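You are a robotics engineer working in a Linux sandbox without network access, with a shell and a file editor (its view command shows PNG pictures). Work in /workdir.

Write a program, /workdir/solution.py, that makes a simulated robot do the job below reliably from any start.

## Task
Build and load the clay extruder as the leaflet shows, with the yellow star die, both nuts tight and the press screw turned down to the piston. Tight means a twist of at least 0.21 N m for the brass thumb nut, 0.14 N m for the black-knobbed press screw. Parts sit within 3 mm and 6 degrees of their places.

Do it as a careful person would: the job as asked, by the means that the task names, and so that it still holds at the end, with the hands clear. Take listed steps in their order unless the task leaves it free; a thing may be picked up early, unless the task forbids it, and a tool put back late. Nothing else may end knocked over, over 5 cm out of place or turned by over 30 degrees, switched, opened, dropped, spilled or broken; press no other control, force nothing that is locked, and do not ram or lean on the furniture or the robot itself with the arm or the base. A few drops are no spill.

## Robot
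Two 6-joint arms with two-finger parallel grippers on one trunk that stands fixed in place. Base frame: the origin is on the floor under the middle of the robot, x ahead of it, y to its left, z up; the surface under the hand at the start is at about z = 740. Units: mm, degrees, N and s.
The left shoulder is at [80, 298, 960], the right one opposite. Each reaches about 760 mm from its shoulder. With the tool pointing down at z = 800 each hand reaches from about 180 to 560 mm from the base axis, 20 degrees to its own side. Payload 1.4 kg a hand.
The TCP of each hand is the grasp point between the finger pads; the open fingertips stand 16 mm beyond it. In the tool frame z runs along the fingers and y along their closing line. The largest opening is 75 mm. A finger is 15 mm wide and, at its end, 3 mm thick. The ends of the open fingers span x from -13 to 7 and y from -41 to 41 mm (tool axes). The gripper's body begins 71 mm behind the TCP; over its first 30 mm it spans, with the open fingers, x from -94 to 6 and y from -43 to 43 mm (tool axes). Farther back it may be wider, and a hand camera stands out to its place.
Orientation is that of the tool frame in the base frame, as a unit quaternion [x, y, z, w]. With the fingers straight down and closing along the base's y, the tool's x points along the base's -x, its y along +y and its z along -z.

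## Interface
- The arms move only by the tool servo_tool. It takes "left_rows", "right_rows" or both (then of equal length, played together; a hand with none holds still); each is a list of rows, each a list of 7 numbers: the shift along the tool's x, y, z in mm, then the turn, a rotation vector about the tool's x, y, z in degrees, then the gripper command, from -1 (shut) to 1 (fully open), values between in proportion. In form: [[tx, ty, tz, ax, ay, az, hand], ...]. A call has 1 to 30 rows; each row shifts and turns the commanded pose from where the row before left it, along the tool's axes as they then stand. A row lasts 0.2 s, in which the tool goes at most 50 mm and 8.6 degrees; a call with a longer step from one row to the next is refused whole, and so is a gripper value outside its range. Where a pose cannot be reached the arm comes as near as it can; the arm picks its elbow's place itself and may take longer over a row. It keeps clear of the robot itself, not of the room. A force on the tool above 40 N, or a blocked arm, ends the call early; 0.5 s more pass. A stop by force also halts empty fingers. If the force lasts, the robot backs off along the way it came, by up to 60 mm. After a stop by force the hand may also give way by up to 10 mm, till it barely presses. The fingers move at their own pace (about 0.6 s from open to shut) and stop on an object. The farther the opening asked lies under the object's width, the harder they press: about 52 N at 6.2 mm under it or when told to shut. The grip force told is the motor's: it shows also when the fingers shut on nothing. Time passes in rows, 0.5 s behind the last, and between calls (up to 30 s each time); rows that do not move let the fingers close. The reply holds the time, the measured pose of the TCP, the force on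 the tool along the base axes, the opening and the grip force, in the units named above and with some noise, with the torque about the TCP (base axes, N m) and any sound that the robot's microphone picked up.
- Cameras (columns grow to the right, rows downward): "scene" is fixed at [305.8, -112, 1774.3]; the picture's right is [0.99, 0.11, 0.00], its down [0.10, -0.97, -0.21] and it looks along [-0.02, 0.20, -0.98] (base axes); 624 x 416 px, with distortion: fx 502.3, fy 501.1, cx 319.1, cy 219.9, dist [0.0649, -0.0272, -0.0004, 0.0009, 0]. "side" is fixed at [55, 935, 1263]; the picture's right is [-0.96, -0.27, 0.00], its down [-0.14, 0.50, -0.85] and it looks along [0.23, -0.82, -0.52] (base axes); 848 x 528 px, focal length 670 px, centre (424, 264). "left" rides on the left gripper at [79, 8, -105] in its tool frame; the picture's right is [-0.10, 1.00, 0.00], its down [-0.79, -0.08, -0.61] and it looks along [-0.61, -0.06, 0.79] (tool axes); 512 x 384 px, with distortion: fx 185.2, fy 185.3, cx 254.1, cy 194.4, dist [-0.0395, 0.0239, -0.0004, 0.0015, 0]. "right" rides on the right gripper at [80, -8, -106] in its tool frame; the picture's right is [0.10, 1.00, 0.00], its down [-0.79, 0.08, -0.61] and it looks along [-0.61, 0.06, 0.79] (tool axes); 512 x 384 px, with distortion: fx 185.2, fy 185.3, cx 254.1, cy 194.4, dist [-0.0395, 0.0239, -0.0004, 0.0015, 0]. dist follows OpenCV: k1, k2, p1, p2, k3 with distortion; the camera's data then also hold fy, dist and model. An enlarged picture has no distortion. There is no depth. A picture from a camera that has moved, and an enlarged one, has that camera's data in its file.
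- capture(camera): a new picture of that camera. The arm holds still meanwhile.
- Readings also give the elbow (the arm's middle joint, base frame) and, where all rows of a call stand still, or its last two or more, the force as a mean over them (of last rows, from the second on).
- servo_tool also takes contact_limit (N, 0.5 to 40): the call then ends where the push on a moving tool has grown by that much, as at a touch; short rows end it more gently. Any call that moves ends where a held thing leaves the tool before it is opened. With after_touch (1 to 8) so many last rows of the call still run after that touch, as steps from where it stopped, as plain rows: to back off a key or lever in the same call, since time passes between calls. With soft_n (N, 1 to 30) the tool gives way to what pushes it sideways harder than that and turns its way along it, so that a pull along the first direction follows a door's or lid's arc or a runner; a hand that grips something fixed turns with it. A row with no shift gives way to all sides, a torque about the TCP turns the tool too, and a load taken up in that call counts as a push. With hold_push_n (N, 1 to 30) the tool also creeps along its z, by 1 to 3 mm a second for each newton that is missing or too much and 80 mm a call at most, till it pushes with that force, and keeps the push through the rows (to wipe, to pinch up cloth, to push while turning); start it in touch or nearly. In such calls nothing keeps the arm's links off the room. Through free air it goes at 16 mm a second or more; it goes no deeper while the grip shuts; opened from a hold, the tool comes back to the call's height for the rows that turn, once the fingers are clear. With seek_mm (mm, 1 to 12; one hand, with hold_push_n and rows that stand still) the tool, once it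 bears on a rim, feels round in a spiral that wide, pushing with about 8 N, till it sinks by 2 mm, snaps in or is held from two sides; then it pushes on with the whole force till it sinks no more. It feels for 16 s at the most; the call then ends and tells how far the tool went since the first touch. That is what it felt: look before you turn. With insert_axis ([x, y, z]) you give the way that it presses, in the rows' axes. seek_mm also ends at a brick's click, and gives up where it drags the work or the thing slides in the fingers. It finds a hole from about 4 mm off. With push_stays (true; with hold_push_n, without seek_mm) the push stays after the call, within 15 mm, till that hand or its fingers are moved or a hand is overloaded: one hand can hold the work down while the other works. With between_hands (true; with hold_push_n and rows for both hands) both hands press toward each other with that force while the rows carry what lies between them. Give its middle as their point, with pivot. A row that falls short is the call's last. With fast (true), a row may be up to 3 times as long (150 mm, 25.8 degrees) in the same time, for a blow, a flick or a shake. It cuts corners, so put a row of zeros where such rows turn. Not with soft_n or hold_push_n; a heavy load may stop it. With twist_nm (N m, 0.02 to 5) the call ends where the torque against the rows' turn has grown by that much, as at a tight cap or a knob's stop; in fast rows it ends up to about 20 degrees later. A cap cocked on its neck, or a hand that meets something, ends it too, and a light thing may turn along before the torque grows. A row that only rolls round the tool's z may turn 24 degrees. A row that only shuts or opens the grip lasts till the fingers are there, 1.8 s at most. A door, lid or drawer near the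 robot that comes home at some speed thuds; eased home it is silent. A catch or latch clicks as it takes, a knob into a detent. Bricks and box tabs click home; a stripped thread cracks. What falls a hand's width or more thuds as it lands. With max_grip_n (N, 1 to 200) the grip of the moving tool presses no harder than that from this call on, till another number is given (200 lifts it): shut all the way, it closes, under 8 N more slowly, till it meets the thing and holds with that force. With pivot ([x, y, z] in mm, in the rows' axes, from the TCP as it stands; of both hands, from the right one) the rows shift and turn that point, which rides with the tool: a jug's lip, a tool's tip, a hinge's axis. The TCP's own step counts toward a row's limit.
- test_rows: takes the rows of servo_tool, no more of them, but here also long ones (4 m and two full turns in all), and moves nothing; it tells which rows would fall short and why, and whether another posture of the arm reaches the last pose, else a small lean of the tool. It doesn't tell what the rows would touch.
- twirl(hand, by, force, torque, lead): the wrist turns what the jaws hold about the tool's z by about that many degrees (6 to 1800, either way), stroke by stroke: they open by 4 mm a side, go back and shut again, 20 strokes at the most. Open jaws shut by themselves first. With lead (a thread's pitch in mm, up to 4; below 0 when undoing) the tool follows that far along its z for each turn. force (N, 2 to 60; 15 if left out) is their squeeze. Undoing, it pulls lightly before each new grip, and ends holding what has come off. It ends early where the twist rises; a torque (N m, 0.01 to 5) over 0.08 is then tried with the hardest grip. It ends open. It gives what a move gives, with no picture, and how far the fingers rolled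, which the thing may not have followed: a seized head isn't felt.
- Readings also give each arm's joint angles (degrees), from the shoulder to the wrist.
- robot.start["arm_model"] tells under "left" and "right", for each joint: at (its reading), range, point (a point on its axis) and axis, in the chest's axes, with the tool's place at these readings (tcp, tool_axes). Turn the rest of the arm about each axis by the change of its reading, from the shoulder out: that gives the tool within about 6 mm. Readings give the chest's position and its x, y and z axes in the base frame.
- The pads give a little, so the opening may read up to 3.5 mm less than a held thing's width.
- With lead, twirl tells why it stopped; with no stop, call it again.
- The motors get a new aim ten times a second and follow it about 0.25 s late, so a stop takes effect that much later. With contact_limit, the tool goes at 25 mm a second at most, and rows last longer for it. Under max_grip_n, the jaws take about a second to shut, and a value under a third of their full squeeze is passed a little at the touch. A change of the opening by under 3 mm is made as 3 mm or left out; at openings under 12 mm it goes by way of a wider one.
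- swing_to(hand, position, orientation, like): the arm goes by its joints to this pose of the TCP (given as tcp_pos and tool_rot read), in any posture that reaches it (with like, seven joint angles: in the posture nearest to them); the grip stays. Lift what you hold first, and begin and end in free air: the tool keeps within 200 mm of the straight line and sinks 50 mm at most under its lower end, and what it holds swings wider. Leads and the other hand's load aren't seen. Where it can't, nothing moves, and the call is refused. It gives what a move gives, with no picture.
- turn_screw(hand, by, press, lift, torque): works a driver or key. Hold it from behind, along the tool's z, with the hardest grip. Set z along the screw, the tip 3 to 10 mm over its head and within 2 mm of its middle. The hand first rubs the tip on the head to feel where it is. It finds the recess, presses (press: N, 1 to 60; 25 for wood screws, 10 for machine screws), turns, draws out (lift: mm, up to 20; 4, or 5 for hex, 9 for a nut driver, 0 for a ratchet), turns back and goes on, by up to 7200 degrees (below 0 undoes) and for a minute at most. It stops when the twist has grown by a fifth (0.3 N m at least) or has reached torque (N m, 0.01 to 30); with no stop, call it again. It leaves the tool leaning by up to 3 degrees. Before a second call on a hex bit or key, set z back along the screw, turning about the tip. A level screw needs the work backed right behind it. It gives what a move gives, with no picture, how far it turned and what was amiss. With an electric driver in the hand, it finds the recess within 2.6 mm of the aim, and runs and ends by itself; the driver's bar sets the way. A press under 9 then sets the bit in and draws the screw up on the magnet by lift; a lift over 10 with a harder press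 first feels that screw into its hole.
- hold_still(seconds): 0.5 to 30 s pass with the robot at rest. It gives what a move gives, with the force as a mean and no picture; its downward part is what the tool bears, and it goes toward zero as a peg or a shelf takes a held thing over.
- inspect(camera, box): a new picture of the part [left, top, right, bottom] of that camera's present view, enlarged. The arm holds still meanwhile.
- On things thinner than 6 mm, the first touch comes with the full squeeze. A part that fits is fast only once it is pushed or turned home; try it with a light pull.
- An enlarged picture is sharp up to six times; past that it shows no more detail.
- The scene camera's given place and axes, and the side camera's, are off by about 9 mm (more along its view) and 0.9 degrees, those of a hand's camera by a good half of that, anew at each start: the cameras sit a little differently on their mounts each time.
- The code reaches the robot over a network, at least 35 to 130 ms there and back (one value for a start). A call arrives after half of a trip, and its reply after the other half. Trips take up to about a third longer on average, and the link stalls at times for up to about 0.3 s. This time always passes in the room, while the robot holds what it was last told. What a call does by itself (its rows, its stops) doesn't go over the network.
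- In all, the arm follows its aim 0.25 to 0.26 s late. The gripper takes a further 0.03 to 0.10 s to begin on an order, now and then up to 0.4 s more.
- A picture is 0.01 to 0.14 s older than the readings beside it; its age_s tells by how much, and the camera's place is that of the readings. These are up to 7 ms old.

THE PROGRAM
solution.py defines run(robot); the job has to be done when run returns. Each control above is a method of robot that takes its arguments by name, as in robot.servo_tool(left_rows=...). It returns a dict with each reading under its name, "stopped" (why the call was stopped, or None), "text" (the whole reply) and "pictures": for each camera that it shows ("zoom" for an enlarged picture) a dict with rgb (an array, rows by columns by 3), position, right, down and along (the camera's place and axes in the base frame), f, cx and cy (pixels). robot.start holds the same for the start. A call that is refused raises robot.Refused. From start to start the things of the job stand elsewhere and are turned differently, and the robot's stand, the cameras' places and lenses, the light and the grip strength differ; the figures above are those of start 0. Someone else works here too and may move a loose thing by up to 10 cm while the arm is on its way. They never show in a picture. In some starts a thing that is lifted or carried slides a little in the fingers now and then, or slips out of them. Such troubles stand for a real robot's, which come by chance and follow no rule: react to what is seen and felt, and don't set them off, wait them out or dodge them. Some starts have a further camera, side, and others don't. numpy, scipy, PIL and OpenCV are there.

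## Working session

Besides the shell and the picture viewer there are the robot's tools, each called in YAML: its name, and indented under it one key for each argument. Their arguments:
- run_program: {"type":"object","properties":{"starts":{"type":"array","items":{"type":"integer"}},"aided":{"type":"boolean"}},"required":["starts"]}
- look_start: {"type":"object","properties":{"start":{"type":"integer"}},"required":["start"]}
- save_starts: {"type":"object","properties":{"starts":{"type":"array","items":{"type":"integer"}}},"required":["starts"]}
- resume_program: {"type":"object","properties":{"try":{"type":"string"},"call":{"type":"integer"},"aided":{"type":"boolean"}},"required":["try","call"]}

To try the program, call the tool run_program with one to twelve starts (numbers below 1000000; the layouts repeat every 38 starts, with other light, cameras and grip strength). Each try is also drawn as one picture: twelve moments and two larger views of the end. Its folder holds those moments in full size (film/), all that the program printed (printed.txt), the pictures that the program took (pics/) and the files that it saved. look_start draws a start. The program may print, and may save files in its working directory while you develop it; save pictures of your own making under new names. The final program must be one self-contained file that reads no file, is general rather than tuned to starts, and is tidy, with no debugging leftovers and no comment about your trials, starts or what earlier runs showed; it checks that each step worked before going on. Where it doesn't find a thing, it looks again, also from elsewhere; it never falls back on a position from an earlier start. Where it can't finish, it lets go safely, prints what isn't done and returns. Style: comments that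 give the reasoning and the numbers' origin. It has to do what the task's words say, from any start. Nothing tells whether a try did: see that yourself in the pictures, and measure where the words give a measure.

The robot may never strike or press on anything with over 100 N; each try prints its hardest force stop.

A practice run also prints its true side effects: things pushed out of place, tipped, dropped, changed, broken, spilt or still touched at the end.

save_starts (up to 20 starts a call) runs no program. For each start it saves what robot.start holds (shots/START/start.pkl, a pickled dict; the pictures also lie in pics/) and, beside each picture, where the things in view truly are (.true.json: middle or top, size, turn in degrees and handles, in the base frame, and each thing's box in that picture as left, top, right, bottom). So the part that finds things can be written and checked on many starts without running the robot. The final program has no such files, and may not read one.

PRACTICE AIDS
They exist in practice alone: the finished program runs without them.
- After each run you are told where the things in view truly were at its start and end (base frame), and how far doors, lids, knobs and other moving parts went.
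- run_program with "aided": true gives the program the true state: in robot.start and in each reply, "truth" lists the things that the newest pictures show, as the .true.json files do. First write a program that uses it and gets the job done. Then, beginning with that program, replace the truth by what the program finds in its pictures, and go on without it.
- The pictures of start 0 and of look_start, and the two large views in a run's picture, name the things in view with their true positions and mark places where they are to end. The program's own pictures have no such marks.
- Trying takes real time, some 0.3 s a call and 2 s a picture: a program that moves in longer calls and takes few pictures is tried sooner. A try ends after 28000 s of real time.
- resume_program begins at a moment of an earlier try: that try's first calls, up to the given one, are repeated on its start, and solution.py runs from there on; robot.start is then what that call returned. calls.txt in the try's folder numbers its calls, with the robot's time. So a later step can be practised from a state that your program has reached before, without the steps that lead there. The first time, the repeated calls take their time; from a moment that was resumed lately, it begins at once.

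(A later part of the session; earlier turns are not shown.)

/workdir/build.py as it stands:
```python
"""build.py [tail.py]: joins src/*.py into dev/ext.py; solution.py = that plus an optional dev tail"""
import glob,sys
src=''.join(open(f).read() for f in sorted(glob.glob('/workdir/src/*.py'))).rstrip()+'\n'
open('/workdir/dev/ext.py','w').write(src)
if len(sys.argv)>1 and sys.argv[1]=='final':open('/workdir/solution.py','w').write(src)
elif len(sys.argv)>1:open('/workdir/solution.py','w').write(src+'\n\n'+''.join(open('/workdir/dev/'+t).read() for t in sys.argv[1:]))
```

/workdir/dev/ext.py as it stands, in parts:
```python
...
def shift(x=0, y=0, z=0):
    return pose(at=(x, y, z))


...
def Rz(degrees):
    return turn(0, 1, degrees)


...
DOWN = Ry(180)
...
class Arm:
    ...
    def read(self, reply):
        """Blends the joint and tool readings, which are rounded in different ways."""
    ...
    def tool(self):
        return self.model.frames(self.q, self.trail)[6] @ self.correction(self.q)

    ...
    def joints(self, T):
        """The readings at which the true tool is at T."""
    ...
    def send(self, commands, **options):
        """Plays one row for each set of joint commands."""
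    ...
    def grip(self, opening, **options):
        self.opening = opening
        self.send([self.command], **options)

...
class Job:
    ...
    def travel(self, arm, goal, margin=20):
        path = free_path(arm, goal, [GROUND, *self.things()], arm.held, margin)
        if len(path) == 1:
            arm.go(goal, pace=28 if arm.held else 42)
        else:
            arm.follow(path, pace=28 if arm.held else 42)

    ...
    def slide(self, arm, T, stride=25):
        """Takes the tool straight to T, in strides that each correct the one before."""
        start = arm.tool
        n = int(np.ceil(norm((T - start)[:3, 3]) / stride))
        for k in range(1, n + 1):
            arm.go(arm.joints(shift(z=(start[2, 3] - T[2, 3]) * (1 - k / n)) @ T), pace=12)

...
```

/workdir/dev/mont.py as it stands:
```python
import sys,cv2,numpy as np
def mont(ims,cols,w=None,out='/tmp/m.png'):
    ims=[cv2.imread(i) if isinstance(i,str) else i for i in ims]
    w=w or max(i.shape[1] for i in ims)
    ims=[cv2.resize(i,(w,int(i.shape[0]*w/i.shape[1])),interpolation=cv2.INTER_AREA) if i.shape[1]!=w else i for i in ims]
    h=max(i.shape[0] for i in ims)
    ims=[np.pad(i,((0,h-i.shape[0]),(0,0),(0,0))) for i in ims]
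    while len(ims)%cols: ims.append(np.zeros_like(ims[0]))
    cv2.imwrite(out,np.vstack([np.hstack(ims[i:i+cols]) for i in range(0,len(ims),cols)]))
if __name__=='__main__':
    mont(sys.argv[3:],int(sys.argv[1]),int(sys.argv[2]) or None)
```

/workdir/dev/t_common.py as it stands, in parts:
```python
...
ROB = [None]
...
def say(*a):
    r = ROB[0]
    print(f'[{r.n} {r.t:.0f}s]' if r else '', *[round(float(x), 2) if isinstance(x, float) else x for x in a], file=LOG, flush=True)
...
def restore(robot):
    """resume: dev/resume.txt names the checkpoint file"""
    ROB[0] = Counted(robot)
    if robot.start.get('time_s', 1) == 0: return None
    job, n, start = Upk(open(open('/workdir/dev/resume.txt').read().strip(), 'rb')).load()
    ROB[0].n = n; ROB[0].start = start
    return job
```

```bash
cd /workdir; sed -n '1,110p' runs/015_start0/log.txt | cut -c1-170
```

```text
[18 15s]   cam miss [-17.62   8.07  -2.13   1.91  -3.65  -2.75]
[21 19s]   cam miss [ 3.6   1.14  6.11  1.28  0.31 -0.76]
[24 24s]   cam miss [-2.07  7.17 -1.18 -0.02 -0.03  0.14]
[27 26s]   cam miss [ 0.03  0.36 -0.68  0.28 -0.02 -0.13]
[30 31s]   cam miss [ 1.04  0.76  0.25 -0.26  0.08 -0.07]
[33 34s]   cam miss [-0.29 -0.21 -0.44  0.04 -0.13  0.08]
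[36 36s]   cam miss [ 0.33  0.17 -0.02  0.08 -0.04  0.  ]
[40 48s]   cam miss [ 13.39  -1.07 -17.34   0.42   0.66  -1.37]
[43 52s]   cam miss [ 1.55 -3.16  1.7  -1.26  0.22  0.15]
[46 55s]   cam miss [-9.49 -3.79 -3.33  0.1   0.37 -0.  ]
[49 58s]   cam miss [ 5.42  0.86  1.18 -0.24 -0.06 -0.09]
[52 62s]   cam miss [-0.31 -1.02  0.14 -0.12  0.16 -0.07]
[55 65s]   cam miss [-0.05  0.58  0.   -0.2   0.   -0.07]
[58 67s]   cam miss [-0.5   0.25 -0.25 -0.07 -0.07 -0.1 ]
[58 67s] CHECKPOINT cal
[58 67s] ROUTE white tile left 4.54 [-0.   0.  19.7  0.  -0.   0. ] None 0.13
[61 71s]   cam miss [ 0.8   0.02 -0.25 -0.03  0.14 -0.06]
[61 71s]   measure white tile [-0.26  0.25  0.14] 0.03
[70 84s]   cam miss [-0.53  0.56 -0.57  0.01 -0.01 -0.08]
[70 84s]   hand 49.1 [-0.14 -0.35 -0.23 -0.09 -0.4  -0.01] foot [-0.28 -0.32 -0.23]
[79 94s]   cam miss [ 0.26 -0.37 -0.26 -0.01  0.05 -0.  ]
[79 94s]   hand 49.1 [ 0.28  0.05 -0.35  0.05 -0.43 -0.22] foot [ 0.13  0.03 -0.34]
[81 96s] hover True 0.0 0.0 [ 0.33  0.27 15.14] [ 1.5 -0.9 -0.4]
[82 98s] down [ 1.58 -0.36 11.62] [-0.5  0.5  1.5]
[83 100s] rub [ 1.63 -0.2  11.63] [-3.  -0.1  1.1]
[84 103s] rub [ 1.67 -0.66 11.66] [-0.1 -0.4  1.9]
[85 105s] rub [ 1.9  -0.58 11.87] [ 2.  -1.3  2.1]
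[93 112s] hover False -0.33 0.3 [-0.12  0.57 12.69] [ 0.3 -0.8 -0.8]
[94 114s] down [-0.21 -1.22 12.01] [-0.4  0.5  0.7]
[95 116s] rub [ 0.18 -0.64 11.62] [-1.8 -0.1  0.9]
[96 119s] rub [ 0.16 -0.86 11.54] [-0.9  0.1  2.4]
[97 121s] rub [ 0.36 -0.72 11.65] [0.3 0.2 1.3]
[105 127s] hover False 0.06 -0.63 [ 0.41 -0.65 12.2 ] [-0.5 -0.1 -0.5]
[106 129s] down [ 0.21 -1.24 11.77] [0.7 0.6 1.7]
[107 132s] rub [ 0.29 -0.98 11.77] [-0.4  0.4  2.8]
[108 134s] rub [ 0.31 -1.19 11.53] [-0.7  0.4  2.3]
[109 136s] rub [ 0.03 -1.56 11.75] [-0.1  0.3  2.7]
[117 143s] hover False 0.47 0.62 [ 0.55  0.15 13.23] [ 2.2 -2.2 -1. ]
[118 145s] down [ 2.52 -0.9  11.94] [ 2.  -0.1  3. ]
[119 147s] rub [ 2.67 -0.5  11.93] [ 0.7 -0.9  2.2]
[120 150s] rub [ 2.34 -1.11 11.93] [-0.1 -0.2  2.1]
[121 152s] rub [ 2.45 -0.71 12.  ] [-0.2  1.1  2.2]
[129 159s] hover False -0.89 -0.16 [ 0.25  0.99 14.48] [ 1.9 -0.8 -1.7]
[130 161s] down [-0.94  0.02  9.37] [0.1 1.1 0.1]
[131 162s] lower 8.0 [-0.2  -0.04  9.45] [ 1.1 -1.4 -1.4]
[136 166s]   cam miss [ 0.26 -1.4   1.87 -0.06  0.04  0.08]
[136 166s] placed white tile 0.85 [-0.48 -0.26  8.43 -0.2  -0.42  0.14]
[140 173s] TRUTH white catch tile [  6.   0. 127.] 0.0 1
[140 173s] CHECKPOINT white tile
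[140 173s] ROUTE die holder left 3.68 [ -1.     0.    18.95   0.   -30.     0.  ] None 0.62
[143 177s]   measure die holder [ 1.7   0.63 -0.39] 0.25
[169 206s]   hand 57.6 [-0.86  0.67  1.71  0.3   6.43  1.36] foot [ 0.97  0.96 -0.05]
[184 222s] hover False 0.0 0.0 [ -0.11   2.   155.56] [-2.4 -0.3 -3. ]
[185 225s] down [  2.16   1.08 140.92] [ 0.   0.  -1.4]
[186 227s] lower 120.74 [  0.88   0.5  117.49] [ 0.  -0.8 -0.7]
[187 228s] lower 100.55 [ 0.86  0.3  96.66] [-0.1  0.2 -1.7]
[188 230s] lower 80.37 [ 1.52  1.4  76.14] [-2.8 -0.8 -0.6]
[189 232s] lower 60.18 [-0.05  1.05 60.63] [-0.3 -0.3  2.4]
[190 233s] lower 40.0 [-8.03 -1.83 46.78] [ 0.4 -0.6  2.4]
[194 236s] placed die holder 0.15 [ 4.95 -8.52 39.23 -1.28  1.88 89.64]
[196 240s] TRUTH silver die holder [  1. -23.   6.] 91.0 0
[196 240s] CHECKPOINT die holder
[196 240s] ROUTE yellow star die left 5.41 [ -3.83   0.    21.92   0.   -22.5    0.  ] None 0.38
[199 243s]   measure yellow star die [ 0.68  0.39 -0.28] 0.21
[213 259s]   hand 44.8 [-3.18 -0.52  1.1  -0.08  1.69  0.08] foot [-2.52 -0.48  0.94]
[224 270s]   hand 44.8 [-0.34 -0.06  0.63  0.11 -0.19 -0.09] foot [-0.41 -0.11  0.64]
[230 276s] hover True 0.0 0.0 [ 0.1  -0.09 59.02] [1.3 0.1 0.5]
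[231 278s] down [-1.51  1.01 46.9 ] [0.9 0.  0.7]
[232 279s] lower 48.0 [-0.93  0.43 47.2 ] [-0.6  1.2 -0.6]
[236 282s] placed yellow star die 0.27 [ -6.66   0.32  49.99  -0.74   1.08 165.26]
[239 287s] TRUTH silver die holder [  1. -23.   6.] 91.0 0
[239 287s] TRUTH yellow star die [ 0. -7. 17.] 159.0 10
[239 287s] TRUTH blue coil die [-145.    5.    6.] -90.0 0
[239 287s] TRUTH green strip die [-145. -155.    6.] -90.0 0
[239 287s] CHECKPOINT yellow star die
[239 287s] ROUTE barrel left 0.16 [-1.31  0.   51.39  0.   -7.5   0.  ] None 0.05
[242 291s]   measure barrel [ 1.64  0.91 -0.81] 0.15
[252 307s]   hand 54.4 [ 0.86 -0.54 -1.28 -0.11 -0.21  0.04] foot [ 0.67 -0.44 -1.26]
[259 314s]   hand 54.4 [ 0.15 -0.08 -0.17  0.03  0.16 -0.01] foot [ 0.29 -0.11 -0.18]
[267 322s] hover False 0.0 0.0 [-1.94  0.65 68.49] [-0.7 -0.7 -1. ]
[268 324s] down [-0.02 -0.17 55.29] [ 0.8 -0.3 -1.3]
[269 324s] lower 52.0 [-0.87  0.24 52.52] [ 0.9 -0.1 -1.1]
[274 328s] placed barrel 0.22 [  -1.14    1.36   52.1    -0.7    -0.53 -165.17]
[276 332s] TRUTH aluminium barrel [-1. -6. 47.] -168.0 11
[276 332s] CHECKPOINT barrel
[276 332s] ROUTE clay slug left 3.55 [-1.31  0.   40.39  0.   -7.5   0.  ] None 0.49
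[279 336s]   measure clay slug [0.59 1.21 1.29] 0.12
[288 351s]   hand 37.4 [-0.98 -0.54 -0.3  -0.01 -0.03 -0.01] foot [-1.   -0.53 -0.3 ]
[294 356s]   hand 37.4 [ 0.03 -0.03 -0.12 -0.03 -0.06  0.01] foot [-0.01 -0.01 -0.12]
[296 358s] hover True 0.0 0.0 [ -0.32  -0.11 118.3 ] [-2.6  1.1 -0.7]
[297 360s] down [ -0.83  -0.12 106.32] [-0.5 -1.  -0.5]
[298 361s] lower 90.5 [-0.51 -1.5  91.27] [ 2.4 -1.3  0.4]
[303 365s] placed clay slug 0.38 [ -3.64  -1.94  60.34  -1.64  -0.16 150.06]
[304 367s] TRUTH terracotta clay slug [-1. -9. 46.] 147.0 2
[304 367s] CHECKPOINT clay slug
[304 367s] ROUTE piston left 4.75 [-0.   0.  28.2  0.  -0.   0. ] None 0.48
[307 372s]   cam miss [ 0.77 -0.15  0.5   0.01  0.15  0.03]
[307 372s]   measure piston [ 0.38  1.27 -0.61] 0.01
[317 387s]   hand 37.7 [-0.64 -0.5  -2.26  0.18  0.35 -0.02] foot [-0.46 -0.59 -2.26]
[323 392s]   hand 37.7 [ 0.12 -0.03 -0.28  0.18  0.06 -0.  ] foot [ 0.15 -0.11 -0.28]
[325 394s] hover True 0.0 0.0 [  0.4   -0.26 117.14] [-0.4  0.8 -1.1]
[326 397s] down [ -2.06   1.22 104.34] [-0.8 -0.4  0.8]
[327 398s] lower 101.0 [ -0.05  -0.22 100.93] [-1.9  1.3  0.8]
[332 402s] placed piston 0.1 [ -0.61   0.12 102.16  -0.05   0.14 104.9 ]
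[333 404s] TRUTH black piston [-6. -9. 83.] 108.0 20
[333 404s] CHECKPOINT piston
[333 404s] ROUTE spacer left 1.15 [-1.31  0.   64.39  0.   -7.5   0.  ] None 0.36
[336 407s]   measure spacer [-0.14  0.32  0.49] 0.42
[347 421s]   hand 15.1 [ 0.22 -0.55  0.22 -0.28  0.61  0.1 ] foot [ 0.9  -0.23  0.15]
[357 432s] hover False 0.0 0.0 [  0.58   0.44 153.76] [ 0.9 -1.5 -1.3]
```

View /workdir/runs/015_start0/film.png

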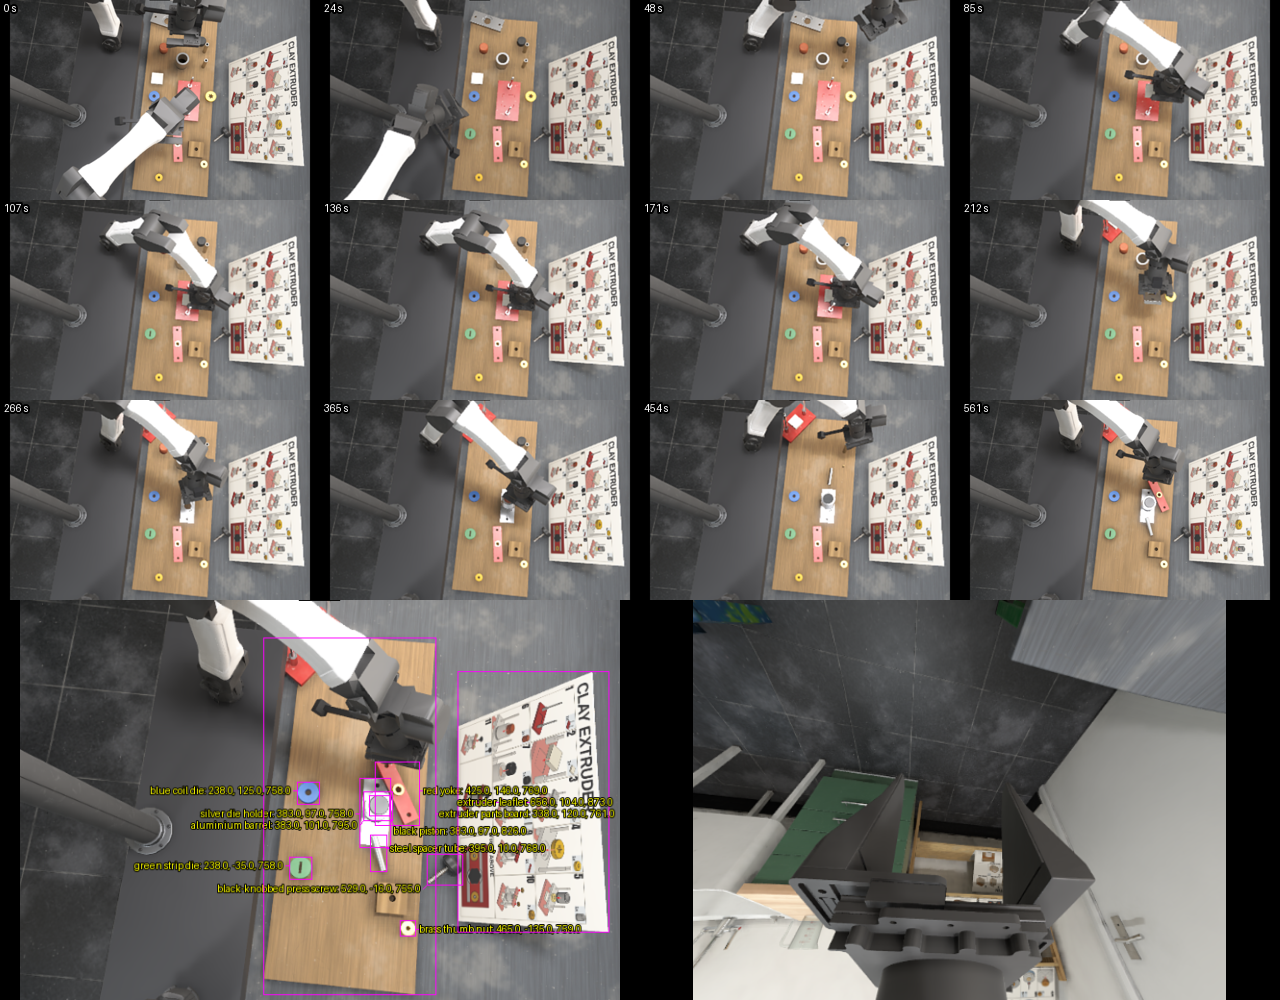

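```bash
cd /workdir && sed -n '15,200p' runs/015_start2/log.txt | cut -c1-150 | grep -v rub | head -70; ls runs/015_start0/fits | head -40; sed -n '128,141p' runs/015_start0/calls.txt | cut -c1-200
```

```text
[58 74s] CHECKPOINT cal
[58 74s] ROUTE white tile left 4.28 [ -2.59   0.    20.8    0.   -15.     0.  ] None 0.11
[61 77s]   cam miss [ 0.31  0.37 -0.15  0.02  0.05 -0.03]
[61 77s]   measure white tile [-0.08  0.03  0.33] 0.2
[70 90s]   cam miss [ 0.7  -0.48 -0.01  0.08 -0.1   0.05]
[70 90s]   hand 48.8 [-0.33 -0.04  0.36 -0.14 -0.2  -0.21] foot [-0.41  0.    0.37]
[79 101s]   cam miss [ 0.17  0.86  0.08 -0.02 -0.   -0.02]
[79 101s]   hand 48.8 [ 0.07  0.13 -0.18 -0.03 -0.41 -0.17] foot [-0.08  0.13 -0.15]
[82 103s] hover True 0.0 0.0 [ 0.39 -0.1  16.25] [ 2.1  0.  -0.3]
[83 105s] down [ 1.82 -0.22 11.32] [ 0.2 -0.4  1.2]
[94 120s] hover False -0.33 0.3 [-0.99  0.18 15.6 ] [ 0.9 -0.6 -1.4]
[95 122s] down [ 0.93 -0.59 12.4 ] [ 3.1 -1.8  0. ]
[106 136s] hover False 0.06 -0.63 [-0.59 -0.3  16.77] [-0.2 -0.7 -0.6]
[107 138s] down [ 2.83 -1.94 15.17] [ 0.6 -0.3  0.7]
[113 149s] hover True 0.47 0.62 [ 0.6   0.76 14.83] [ 0.  -0.1 -0.5]
[114 151s] down [ 2.36 -0.61 12.08] [-0.8  0.2  0.3]
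[123 164s] hover True -0.89 -0.16 [-0.72 -0.44 15.4 ] [ 0.9  0.3 -1.4]
[124 166s] down [ 0.72 -1.46 13.26] [ 0.3 -0.4  0.2]
[132 177s] hover True 0.85 -0.54 [ 0.99 -0.31 15.41] [ 0.6 -1.3 -0.7]
[133 179s] down [ 1.19 -1.96 14.99] [-2.   0.3 -0.3]
[144 193s] hover False -0.29 1.06 [-0.76  0.97 15.64] [ 0.2 -0.1 -1.1]
[145 195s] down [ 3.18 -1.   14.91] [-0.1 -0.2  1.1]
[156 209s] hover False -0.55 -1.06 [-0.12 -0.93 17.41] [-0.4  0.8 -1. ]
[157 211s] down [ 3.24 -2.78 14.81] [-0.7  0.4  0.3]
[168 226s] hover False 1.2 0.44 [ 2.32  0.41 17.82] [-2.8  1.6 -1.4]
[169 228s] down [ 1.37 -1.34 11.72] [-1.7 -0.3 -0.8]
[176 238s] hover True -1.25 0.51 [-1.45  0.78 15.11] [-0.9  0.1 -1.3]
[177 240s] down [ 2.09 -0.46 12.65] [ 1.9 -1.7  0. ]
[188 255s] hover False 0.6 -1.29 [ 0.55 -1.86 13.53] [-1.8  1.7 -1.7]
[189 257s] down [ 3.2  -2.42 14.51] [-3.1  1.9 -0.8]
[200 271s] hover False 0.45 1.42 [ 0.41  0.53 15.93] [-0.4 -0.4 -1.3]
[201 273s] down [ 1.42 -0.46 13.39] [ 0.3 -0.2 -0.4]
[204 280s] Traceback (most recent call last):
  File "solution.py", line 1400, in run
    if place is None: job.insert(leg, step); break
                      ~~~~~~~~~~^^^^^^^^^^^
  File "solution.py", line 1277, in insert
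    raise Setback(f"the {part.kind.name} does not go in")
<run_path>.Setback: the white tile does not go in

0003_1_bench.jpg
0003_2_bench.jpg
0018_3_bench.jpg
0021_4_bench.jpg
0024_5_bench.jpg
0027_6_bench.jpg
0030_7_bench.jpg
0033_8_bench.jpg
0036_9_bench.jpg
0040_10_bench.jpg
0043_11_bench.jpg
0046_12_bench.jpg
0049_13_bench.jpg
0052_14_bench.jpg
0055_15_bench.jpg
0058_16_bench.jpg
0061_17_bench.jpg
0061_18_tile.jpg
0061_18_tile.pkl
0070_19_bench.jpg
0070_20_tile.jpg
0070_20_tile.pkl
0079_21_bench.jpg
0079_22_tile.jpg
0079_22_tile.pkl
0136_23_bench.jpg
0136_24_tile.jpg
0136_24_tile.pkl
0143_25_bench.jpg
0143_26_holder.jpg
0143_26_holder.pkl
0169_27_bench.jpg
0169_28_holder.jpg
0169_28_holder.pkl
0194_29_bench.jpg
0194_30_holder.jpg
0194_30_holder.pkl
0199_31_bench.jpg
0199_32_die.jpg
0199_32_die.pkl
128 158.1 s servo_tool
129 159.0 s servo_tool
130 160.8 s servo_tool
131 161.8 s servo_tool
132 162.7 s servo_tool
133 164.3 s servo_tool
134 165.6 s servo_tool
135 165.7 s inspect
136 165.7 s inspect
137 167.3 s servo_tool
138 169.0 s servo_tool
139 170.8 s servo_tool
140 172.6 s servo_tool
141 177.4 s servo_tool
```

```bash
cd /workdir && python3 dev/mont.py 2 800 runs/015_start0/fits/0061*tile.jpg runs/015_start0/fits/0079*bench.jpg runs/015_start0/fits/0079*tile.jpg runs/015_start0/fits/0136*tile.jpg  runs/015_start0/fits/0136*bench.jpg  runs/015_start0/fits/0143*bench.jpg
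```

```text
(no output)
```

View /tmp/m.png

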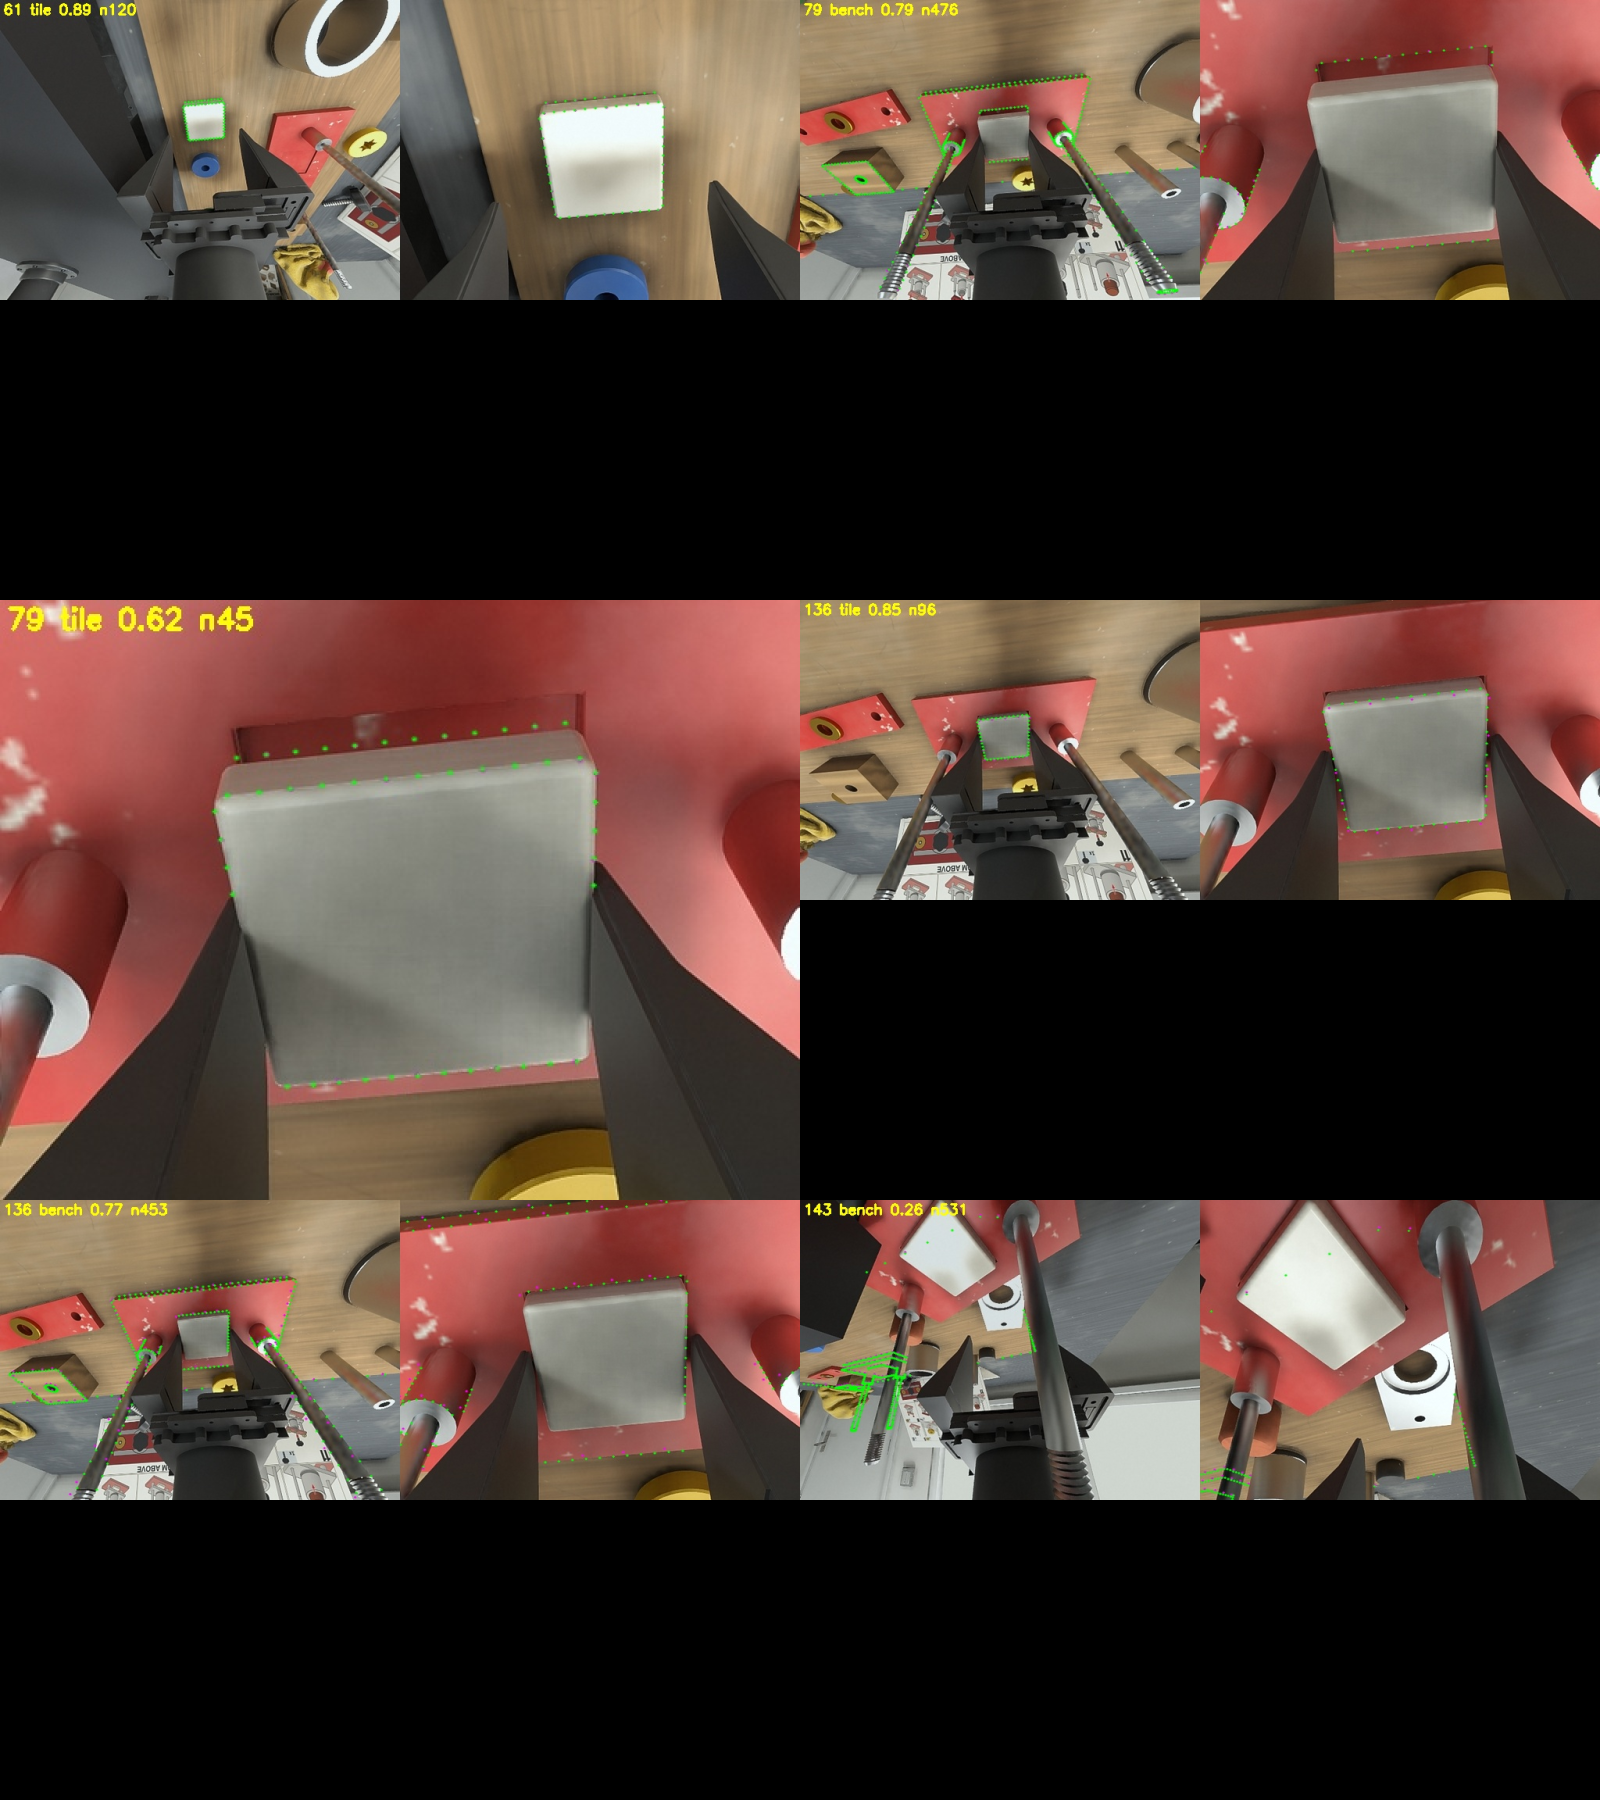

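```bash
cd /workdir
echo /workdir/runs/015_start0/ck_140.pkl > dev/resume.txt
cat > dev/t_exp4.py <<'E'
def run(robot):
    job = restore(robot); robot = ROB[0]; arm = job.arms[0]; data = []
    def still(tag, s=1.5):
        r = robot.hold_still(seconds=s); arm.read(r)
        say(tag, arm.tool[:3, 3], 'w', arm.width, arm.reply['grasp_force'], 'F', np.array(arm.reply['ft_force']), np.array(arm.reply['ft_torque']), 'trail', arm.q - arm.command)
        data.append((tag, arm.q.copy(), arm.command.copy(), arm.reply['ft_force'], arm.reply['ft_torque']))
        return r
    try:
        T = arm.tool; q = arm.q.copy(); lag = arm.lag.copy()
        print(still('loaded')['text'])
        c = arm.command.copy(); d = arm.joints(shift(z=-30) @ T) - q
        for k in range(2):
            arm.send([c + d * s for s in (.25, .5, .75, 1)]); still('loaded down')
            arm.send([c + d * s for s in (.75, .5, .25, 0)]); still('loaded up')
        job.slide(arm, shift(z=-118) @ T); still('set')
        for w in (56, 53, 50):
            arm.grip(w); still('grip')
        arm.grip(53)
        job.slide(arm, T)
        for k in range(2):
            arm.send([c + d * s for s in (.25, .5, .75, 1)]); still('free down')
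            arm.send([c + d * s for s in (.75, .5, .25, 0)]); still('free up')
        job.slide(arm, shift(z=60) @ T, 60)
        arm.opening = 0
        T = shift(-100, 130, 15.7) @ Rz(-20) @ DOWN
        job.loose = [p for p in job.loose]
        T = shift(-60, 60, 15.7) @ Rz(-20) @ DOWN
        job.travel(arm, arm.joints(shift(z=60) @ T)); job.slide(arm, shift(z=5) @ T); still('above')
        c = arm.command.copy(); q0 = arm.q.copy()
        d = (arm.joints(shift(z=-5) @ T) - arm.joints(shift(z=5) @ T))
        for s in (.5, 1, 2, 3, 4, 5, 6):
            a = arm.command.copy(); arm.send(np.linspace(a, c + d * s, 5)[1:]); still(f'press {s}')
        c2 = arm.command.copy()
        for j, amp in ((0, 2.5), (3, 5), (4, 5), (5, 10)):
            for s in (1, -1, 0):
                a = arm.command.copy(); arm.send(np.linspace(a, c2 + np.eye(6)[j] * s * amp, 5)[1:]); still(f'joint {j} {s}')
        arm.send(np.linspace(arm.command, c - 3 * d, 12)[1:]); still('off')
    except Exception: say(traceback.format_exc())
    pickle.dump(data, open('data.pkl', 'wb'))
E
python3 build.py t_common.py t_aided.py t_exp4.py
```

```text
(no output)
```

resume_program:
  try: "015_start0"
  call: 140

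```text
start 0: the program ran to its end; ended at 237 s after 40 calls; force stops 1, the hardest at 44 N; side effects: ex stand is still touched; picture: runs/016_start0/film.png
truly, at the start (base frame, mm): white catch tile middle [243.0, 205.0, 758.0], turned -90.0 degrees; silver die holder middle [262.0, 478.0, 758.0], turned 166.0 degrees; yellow star die middle [477.0, 147.0, 758.0], turned -162.0 degrees; aluminium barrel middle [343.0, 285.0, 782.0], turned -90.0 degrees; terracotta clay slug middle [258.0, 340.0, 772.0], turned -169.0 degrees; black piston middle [421.0, 391.0, 764.0], turned -174.0 degrees; steel spacer tube middle [438.0, 280.0, 789.0], turned -90.0 degrees; steel spacer tube middle [438.0, 350.0, 789.0], turned -90.0 degrees; red yoke middle [354.0, -65.0, 759.0], turned 97.0 degrees; brass thumb nut middle [291.0, -203.0, 759.0], turned 71.0 degrees; brass thumb nut middle [465.0, -135.0, 759.0], turned -75.0 degrees; black-knobbed press screw middle [529.0, -16.0, 755.0], turned -2.0 degrees; green strip die middle [238.0, -35.0, 758.0], turned -90.0 degrees; blue coil die middle [238.0, 125.0, 758.0], turned -90.0 degrees; extruder parts board middle [338.0, 120.0, 761.0], turned -90.0 degrees; red extruder stand middle [383.0, 120.0, 827.0], turned -90.0 degrees
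truly, at the end (base frame, mm): white catch tile middle [391.0, 118.0, 767.0], turned 0.0 degrees; silver die holder middle [262.0, 478.0, 758.0], turned 166.0 degrees; yellow star die middle [477.0, 147.0, 758.0], turned -162.0 degrees; aluminium barrel middle [343.0, 285.0, 782.0], turned -90.0 degrees; terracotta clay slug middle [258.0, 340.0, 772.0], turned -169.0 degrees; black piston middle [421.0, 391.0, 764.0], turned -174.0 degrees; steel spacer tube middle [438.0, 280.0, 789.0], turned -90.0 degrees; steel spacer tube middle [438.0, 350.0, 789.0], turned -90.0 degrees; red yoke middle [354.0, -65.0, 759.0], turned 97.0 degrees; brass thumb nut middle [291.0, -203.0, 759.0], turned 71.0 degrees; brass thumb nut middle [465.0, -135.0, 759.0], turned -75.0 degrees; black-knobbed press screw middle [529.0, -16.0, 755.0], turned -2.0 degrees; extruder parts board middle [338.0, 120.0, 761.0], turned -90.0 degrees; blue coil die middle [238.0, 125.0, 758.0], turned -90.0 degrees; red extruder stand middle [392.0, 118.0, 827.0], turned -90.0 degrees; green strip die middle [238.0, -35.0, 758.0], turned -90.0 degrees
time_s: 174.6
left_tcp_pos: [387.4, 115.2, 896.6]
left_tool_rot: [0.012, 1.0, -0.001, -0.003]
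left_ft_force: [1.0, -1.9, -18.8]
left_mean force: [0.52, -0.15, -18.72]
left_ft_torque: [-0.05, -0.09, 0.0]
left_grip_width: 55.0
left_grasp_force: 0.1
left_joint angles: [26.5, 34.1, 0.0, 79.3, 66.9, 89.8, 25.0]
left_elbow: [210.0, 225.0, 1179.1]
right_tcp_pos: [79.9, -530.3, 1010.3]
right_tool_rot: [0.674, 0.736, -0.045, 0.051]
right_ft_force: [-0.1, -0.1, -0.2]
right_mean force: [0.16, -0.18, 0.27]
right_ft_torque: [-0.02, -0.02, -0.05]
right_grip_width: 75.0
right_grasp_force: 0.2
right_joint angles: [-85.1, -6.2, 0.0, 102.7, 75.7, 89.8, -0.2]
right_elbow: [59.2, -291.9, 1221.9]
chest position: [0.2, 0.1, 960.1]
chest axes: [[1.0, 0.0, -0.0002], [0.0, 1.0, -0.0001], [0.0002, 0.0001, 1.0]]
```

```bash
cd /workdir; ls runs | tail -2; cat runs/016*/log.txt | cut -c1-220; cat runs/016*/printed.txt | head -30
```

```text
015_start2
016_start0
[141 175s] loaded [  6.51   0.41 142.55] w 55.0 0.1 F [  1.   -1.9 -18.8] [-0.05 -0.09  0.  ] trail [ 0.02  6.63  2.32 -4.56  2.26  0.1 ]
[143 178s] loaded down [  8.15  -0.41 126.9 ] w 55.0 0.1 F [  1.7  -0.9 -16.3] [ 0.03 -0.04  0.01] trail [ 0.01  5.1   1.27 -3.08  2.29  0.15]
[145 181s] loaded up [  5.19   0.7  143.67] w 55.0 0.1 F [  0.6  -0.6 -19.3] [-0.01 -0.04  0.  ] trail [-0.02  5.76  3.34 -5.25  2.26  0.08]
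[147 185s] loaded down [  6.83   0.12 129.38] w 55.0 0.2 F [  2.1  -1.1 -16.5] [ 0.03  0.01 -0.01] trail [ 0.02  4.3   1.91 -3.28  2.23  0.14]
[149 188s] loaded up [  5.84   0.64 146.16] w 55.0 0.1 F [ -0.2  -0.7 -18.1] [-0.01 -0.07  0.04] trail [ 0.02  5.78  2.75 -4.68  2.22  0.06]
[155 198s] set [ 8.61 -0.41 30.31] w 55.0 0.1 F [-2.5  2.  -2.9] [ 0.18 -0.16  0.01] trail [-0.14  0.16  1.03 -1.59  2.09  0.03]
[157 201s] grip [ 8.61 -0.41 30.31] w 55.0 0.1 F [-1.2  2.2 -3.2] [ 0.06 -0.3  -0.02] trail [-0.14  0.16  1.03 -1.59  2.09  0.03]
[159 204s] grip [ 6.28 -3.57 30.98] w 52.0 0.0 F [-1.1  0.9 -0.9] [ 0.01 -0.07  0.01] trail [-0.2   0.19  0.95 -1.36  1.1   0.01]
[161 207s] grip [ 5.7  -2.9  32.11] w 49.9 4.5 F [-0.8  1.  -1.1] [ 0.03 -0.1  -0.04] trail [-0.13  0.19  0.73 -0.88  1.02 -0.08]
[169 219s] free down [  2.19  -4.87 174.3 ] w 52.9 0.0 F [1.3 0.1 1.2] [0.04 0.02 0.03] trail [-0.02  0.15 -1.61  1.74  0.5   0.04]
[171 222s] free up [ -1.78  -2.8  190.87] w 52.9 0.1 F [ 0.3  0.4 -1.2] [-0.03 -0.04 -0.03] trail [-0.    0.93  0.16 -0.1   0.5   0.05]
[173 226s] free down [  1.9   -4.82 174.92] w 52.9 0.1 F [ 0.4 -0.3  0.7] [ 0.01 -0.02 -0.03] trail [-0.   -0.52 -0.74  1.01  0.45  0.04]
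[175 229s] free up [ -1.29  -2.37 190.84] w 52.9 0.0 F [ 0.4 -0.8 -1.5] [ 0.03 -0.05  0.  ] trail [ 0.09  0.9   0.22 -0.19  0.48  0.02]
[180 236s] Traceback (most recent call last):
  File "solution.py", line 1414, in run
    job.travel(arm, arm.joints(shift(z=60) @ T)); job.slide(arm, shift(z=5) @ T); still('above')
                                                  ~~~~~~~~~^^^^^^^^^^^^^^^^^^^^^
  File "solution.py", line 1160, in slide
    arm.go(arm.joints(shift(z=(start[2, 3] - T[2, 3]) * (1 - k / n)) @ T), pace=12)
    ~~~~~~^^^^^^^^^^^^^^^^^^^^^^^^^^^^^^^^^^^^^^^^^^^^^^^^^^^^^^^^^^^^^^^^^^^^^^^^^
  File "solution.py", line 720, in go
    self.follow([goal], pace)
    ~~~~~~~~~~~^^^^^^^^^^^^^^
  File "solution.py", line 715, in follow
    self.send(np.transpose([np.interp(at, done, column) for column in fine.T]))
    ~~~~~~~~~^^^^^^^^^^^^^^^^^^^^^^^^^^^^^^^^^^^^^^^^^^^^^^^^^^^^^^^^^^^^^^^^^^
  File "solution.py", line 691, in send
    raise Setback(f"the {self.name} arm was stopped: {reply['stopped']}")
<run_path>.Setback: the left arm was stopped: stopped in row 4 (left hand): the force on the tool passed its limit at 44 N (the readings are from after the stop); the commanded pose is now the measured one

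time_s: 174.6
left_tcp_pos: [387.4, 115.2, 896.6]
left_tool_rot: [0.012, 1.0, -0.001, -0.003]
left_ft_force: [1.0, -1.9, -18.8]
left_mean force: [0.52, -0.15, -18.72]
left_ft_torque: [-0.05, -0.09, 0.0]
left_grip_width: 55.0
left_grasp_force: 0.1
left_joint angles: [26.5, 34.1, 0.0, 79.3, 66.9, 89.8, 25.0]
left_elbow: [210.0, 225.0, 1179.1]
right_tcp_pos: [79.9, -530.3, 1010.3]
right_tool_rot: [0.674, 0.736, -0.045, 0.051]
right_ft_force: [-0.1, -0.1, -0.2]
right_mean force: [0.16, -0.18, 0.27]
right_ft_torque: [-0.02, -0.02, -0.05]
right_grip_width: 75.0
right_grasp_force: 0.2
right_joint angles: [-85.1, -6.2, 0.0, 102.7, 75.7, 89.8, -0.2]
right_elbow: [59.2, -291.9, 1221.9]
chest position: [0.2, 0.1, 960.1]
chest axes: [[1.0, 0.0, -0.0002], [0.0, 1.0, -0.0001], [0.0002, 0.0001, 1.0]]
```

```bash
cd /workdir
ls runs/015_start0/fits/*.jpg | grep -v bench | xargs -n1 basename | tr '\n' ' '; cd runs/015_start0/fits; python3 /workdir/dev/mont.py 3 512 0169*holder.jpg 0224*die.jpg 0259*barrel.jpg 0294*slug.jpg 0323*piston.jpg 0347*spacer.jpg $(ls *yoke.jpg | sed -n 2p) $(ls *nut.jpg | sed -n 2p) 0070*tile.jpg
```

```text
0061_18_tile.jpg 0070_20_tile.jpg 0079_22_tile.jpg 0136_24_tile.jpg 0143_26_holder.jpg 0169_28_holder.jpg 0194_30_holder.jpg 0199_32_die.jpg 0213_34_die.jpg 0224_36_die.jpg 0236_38_die.jpg 0242_40_barrel.jpg 0252_42_barrel.jpg 0259_44_barrel.jpg 0274_46_barrel.jpg 0279_48_slug.jpg 0288_50_slug.jpg 0294_52_slug.jpg 0303_54_slug.jpg 0307_56_piston.jpg 0317_58_piston.jpg 0323_60_piston.jpg 0332_62_piston.jpg 0336_64_spacer.jpg 0347_66_spacer.jpg 0368_68_spacer.jpg 0373_70_spacer.jpg 0389_72_spacer.jpg 0407_74_spacer.jpg 0412_76_yoke.jpg 0421_78_yoke.jpg 0436_80_yoke.jpg 0440_82_nut.jpg 0455_84_nut.jpg 0458_86_nut.jpg 
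```

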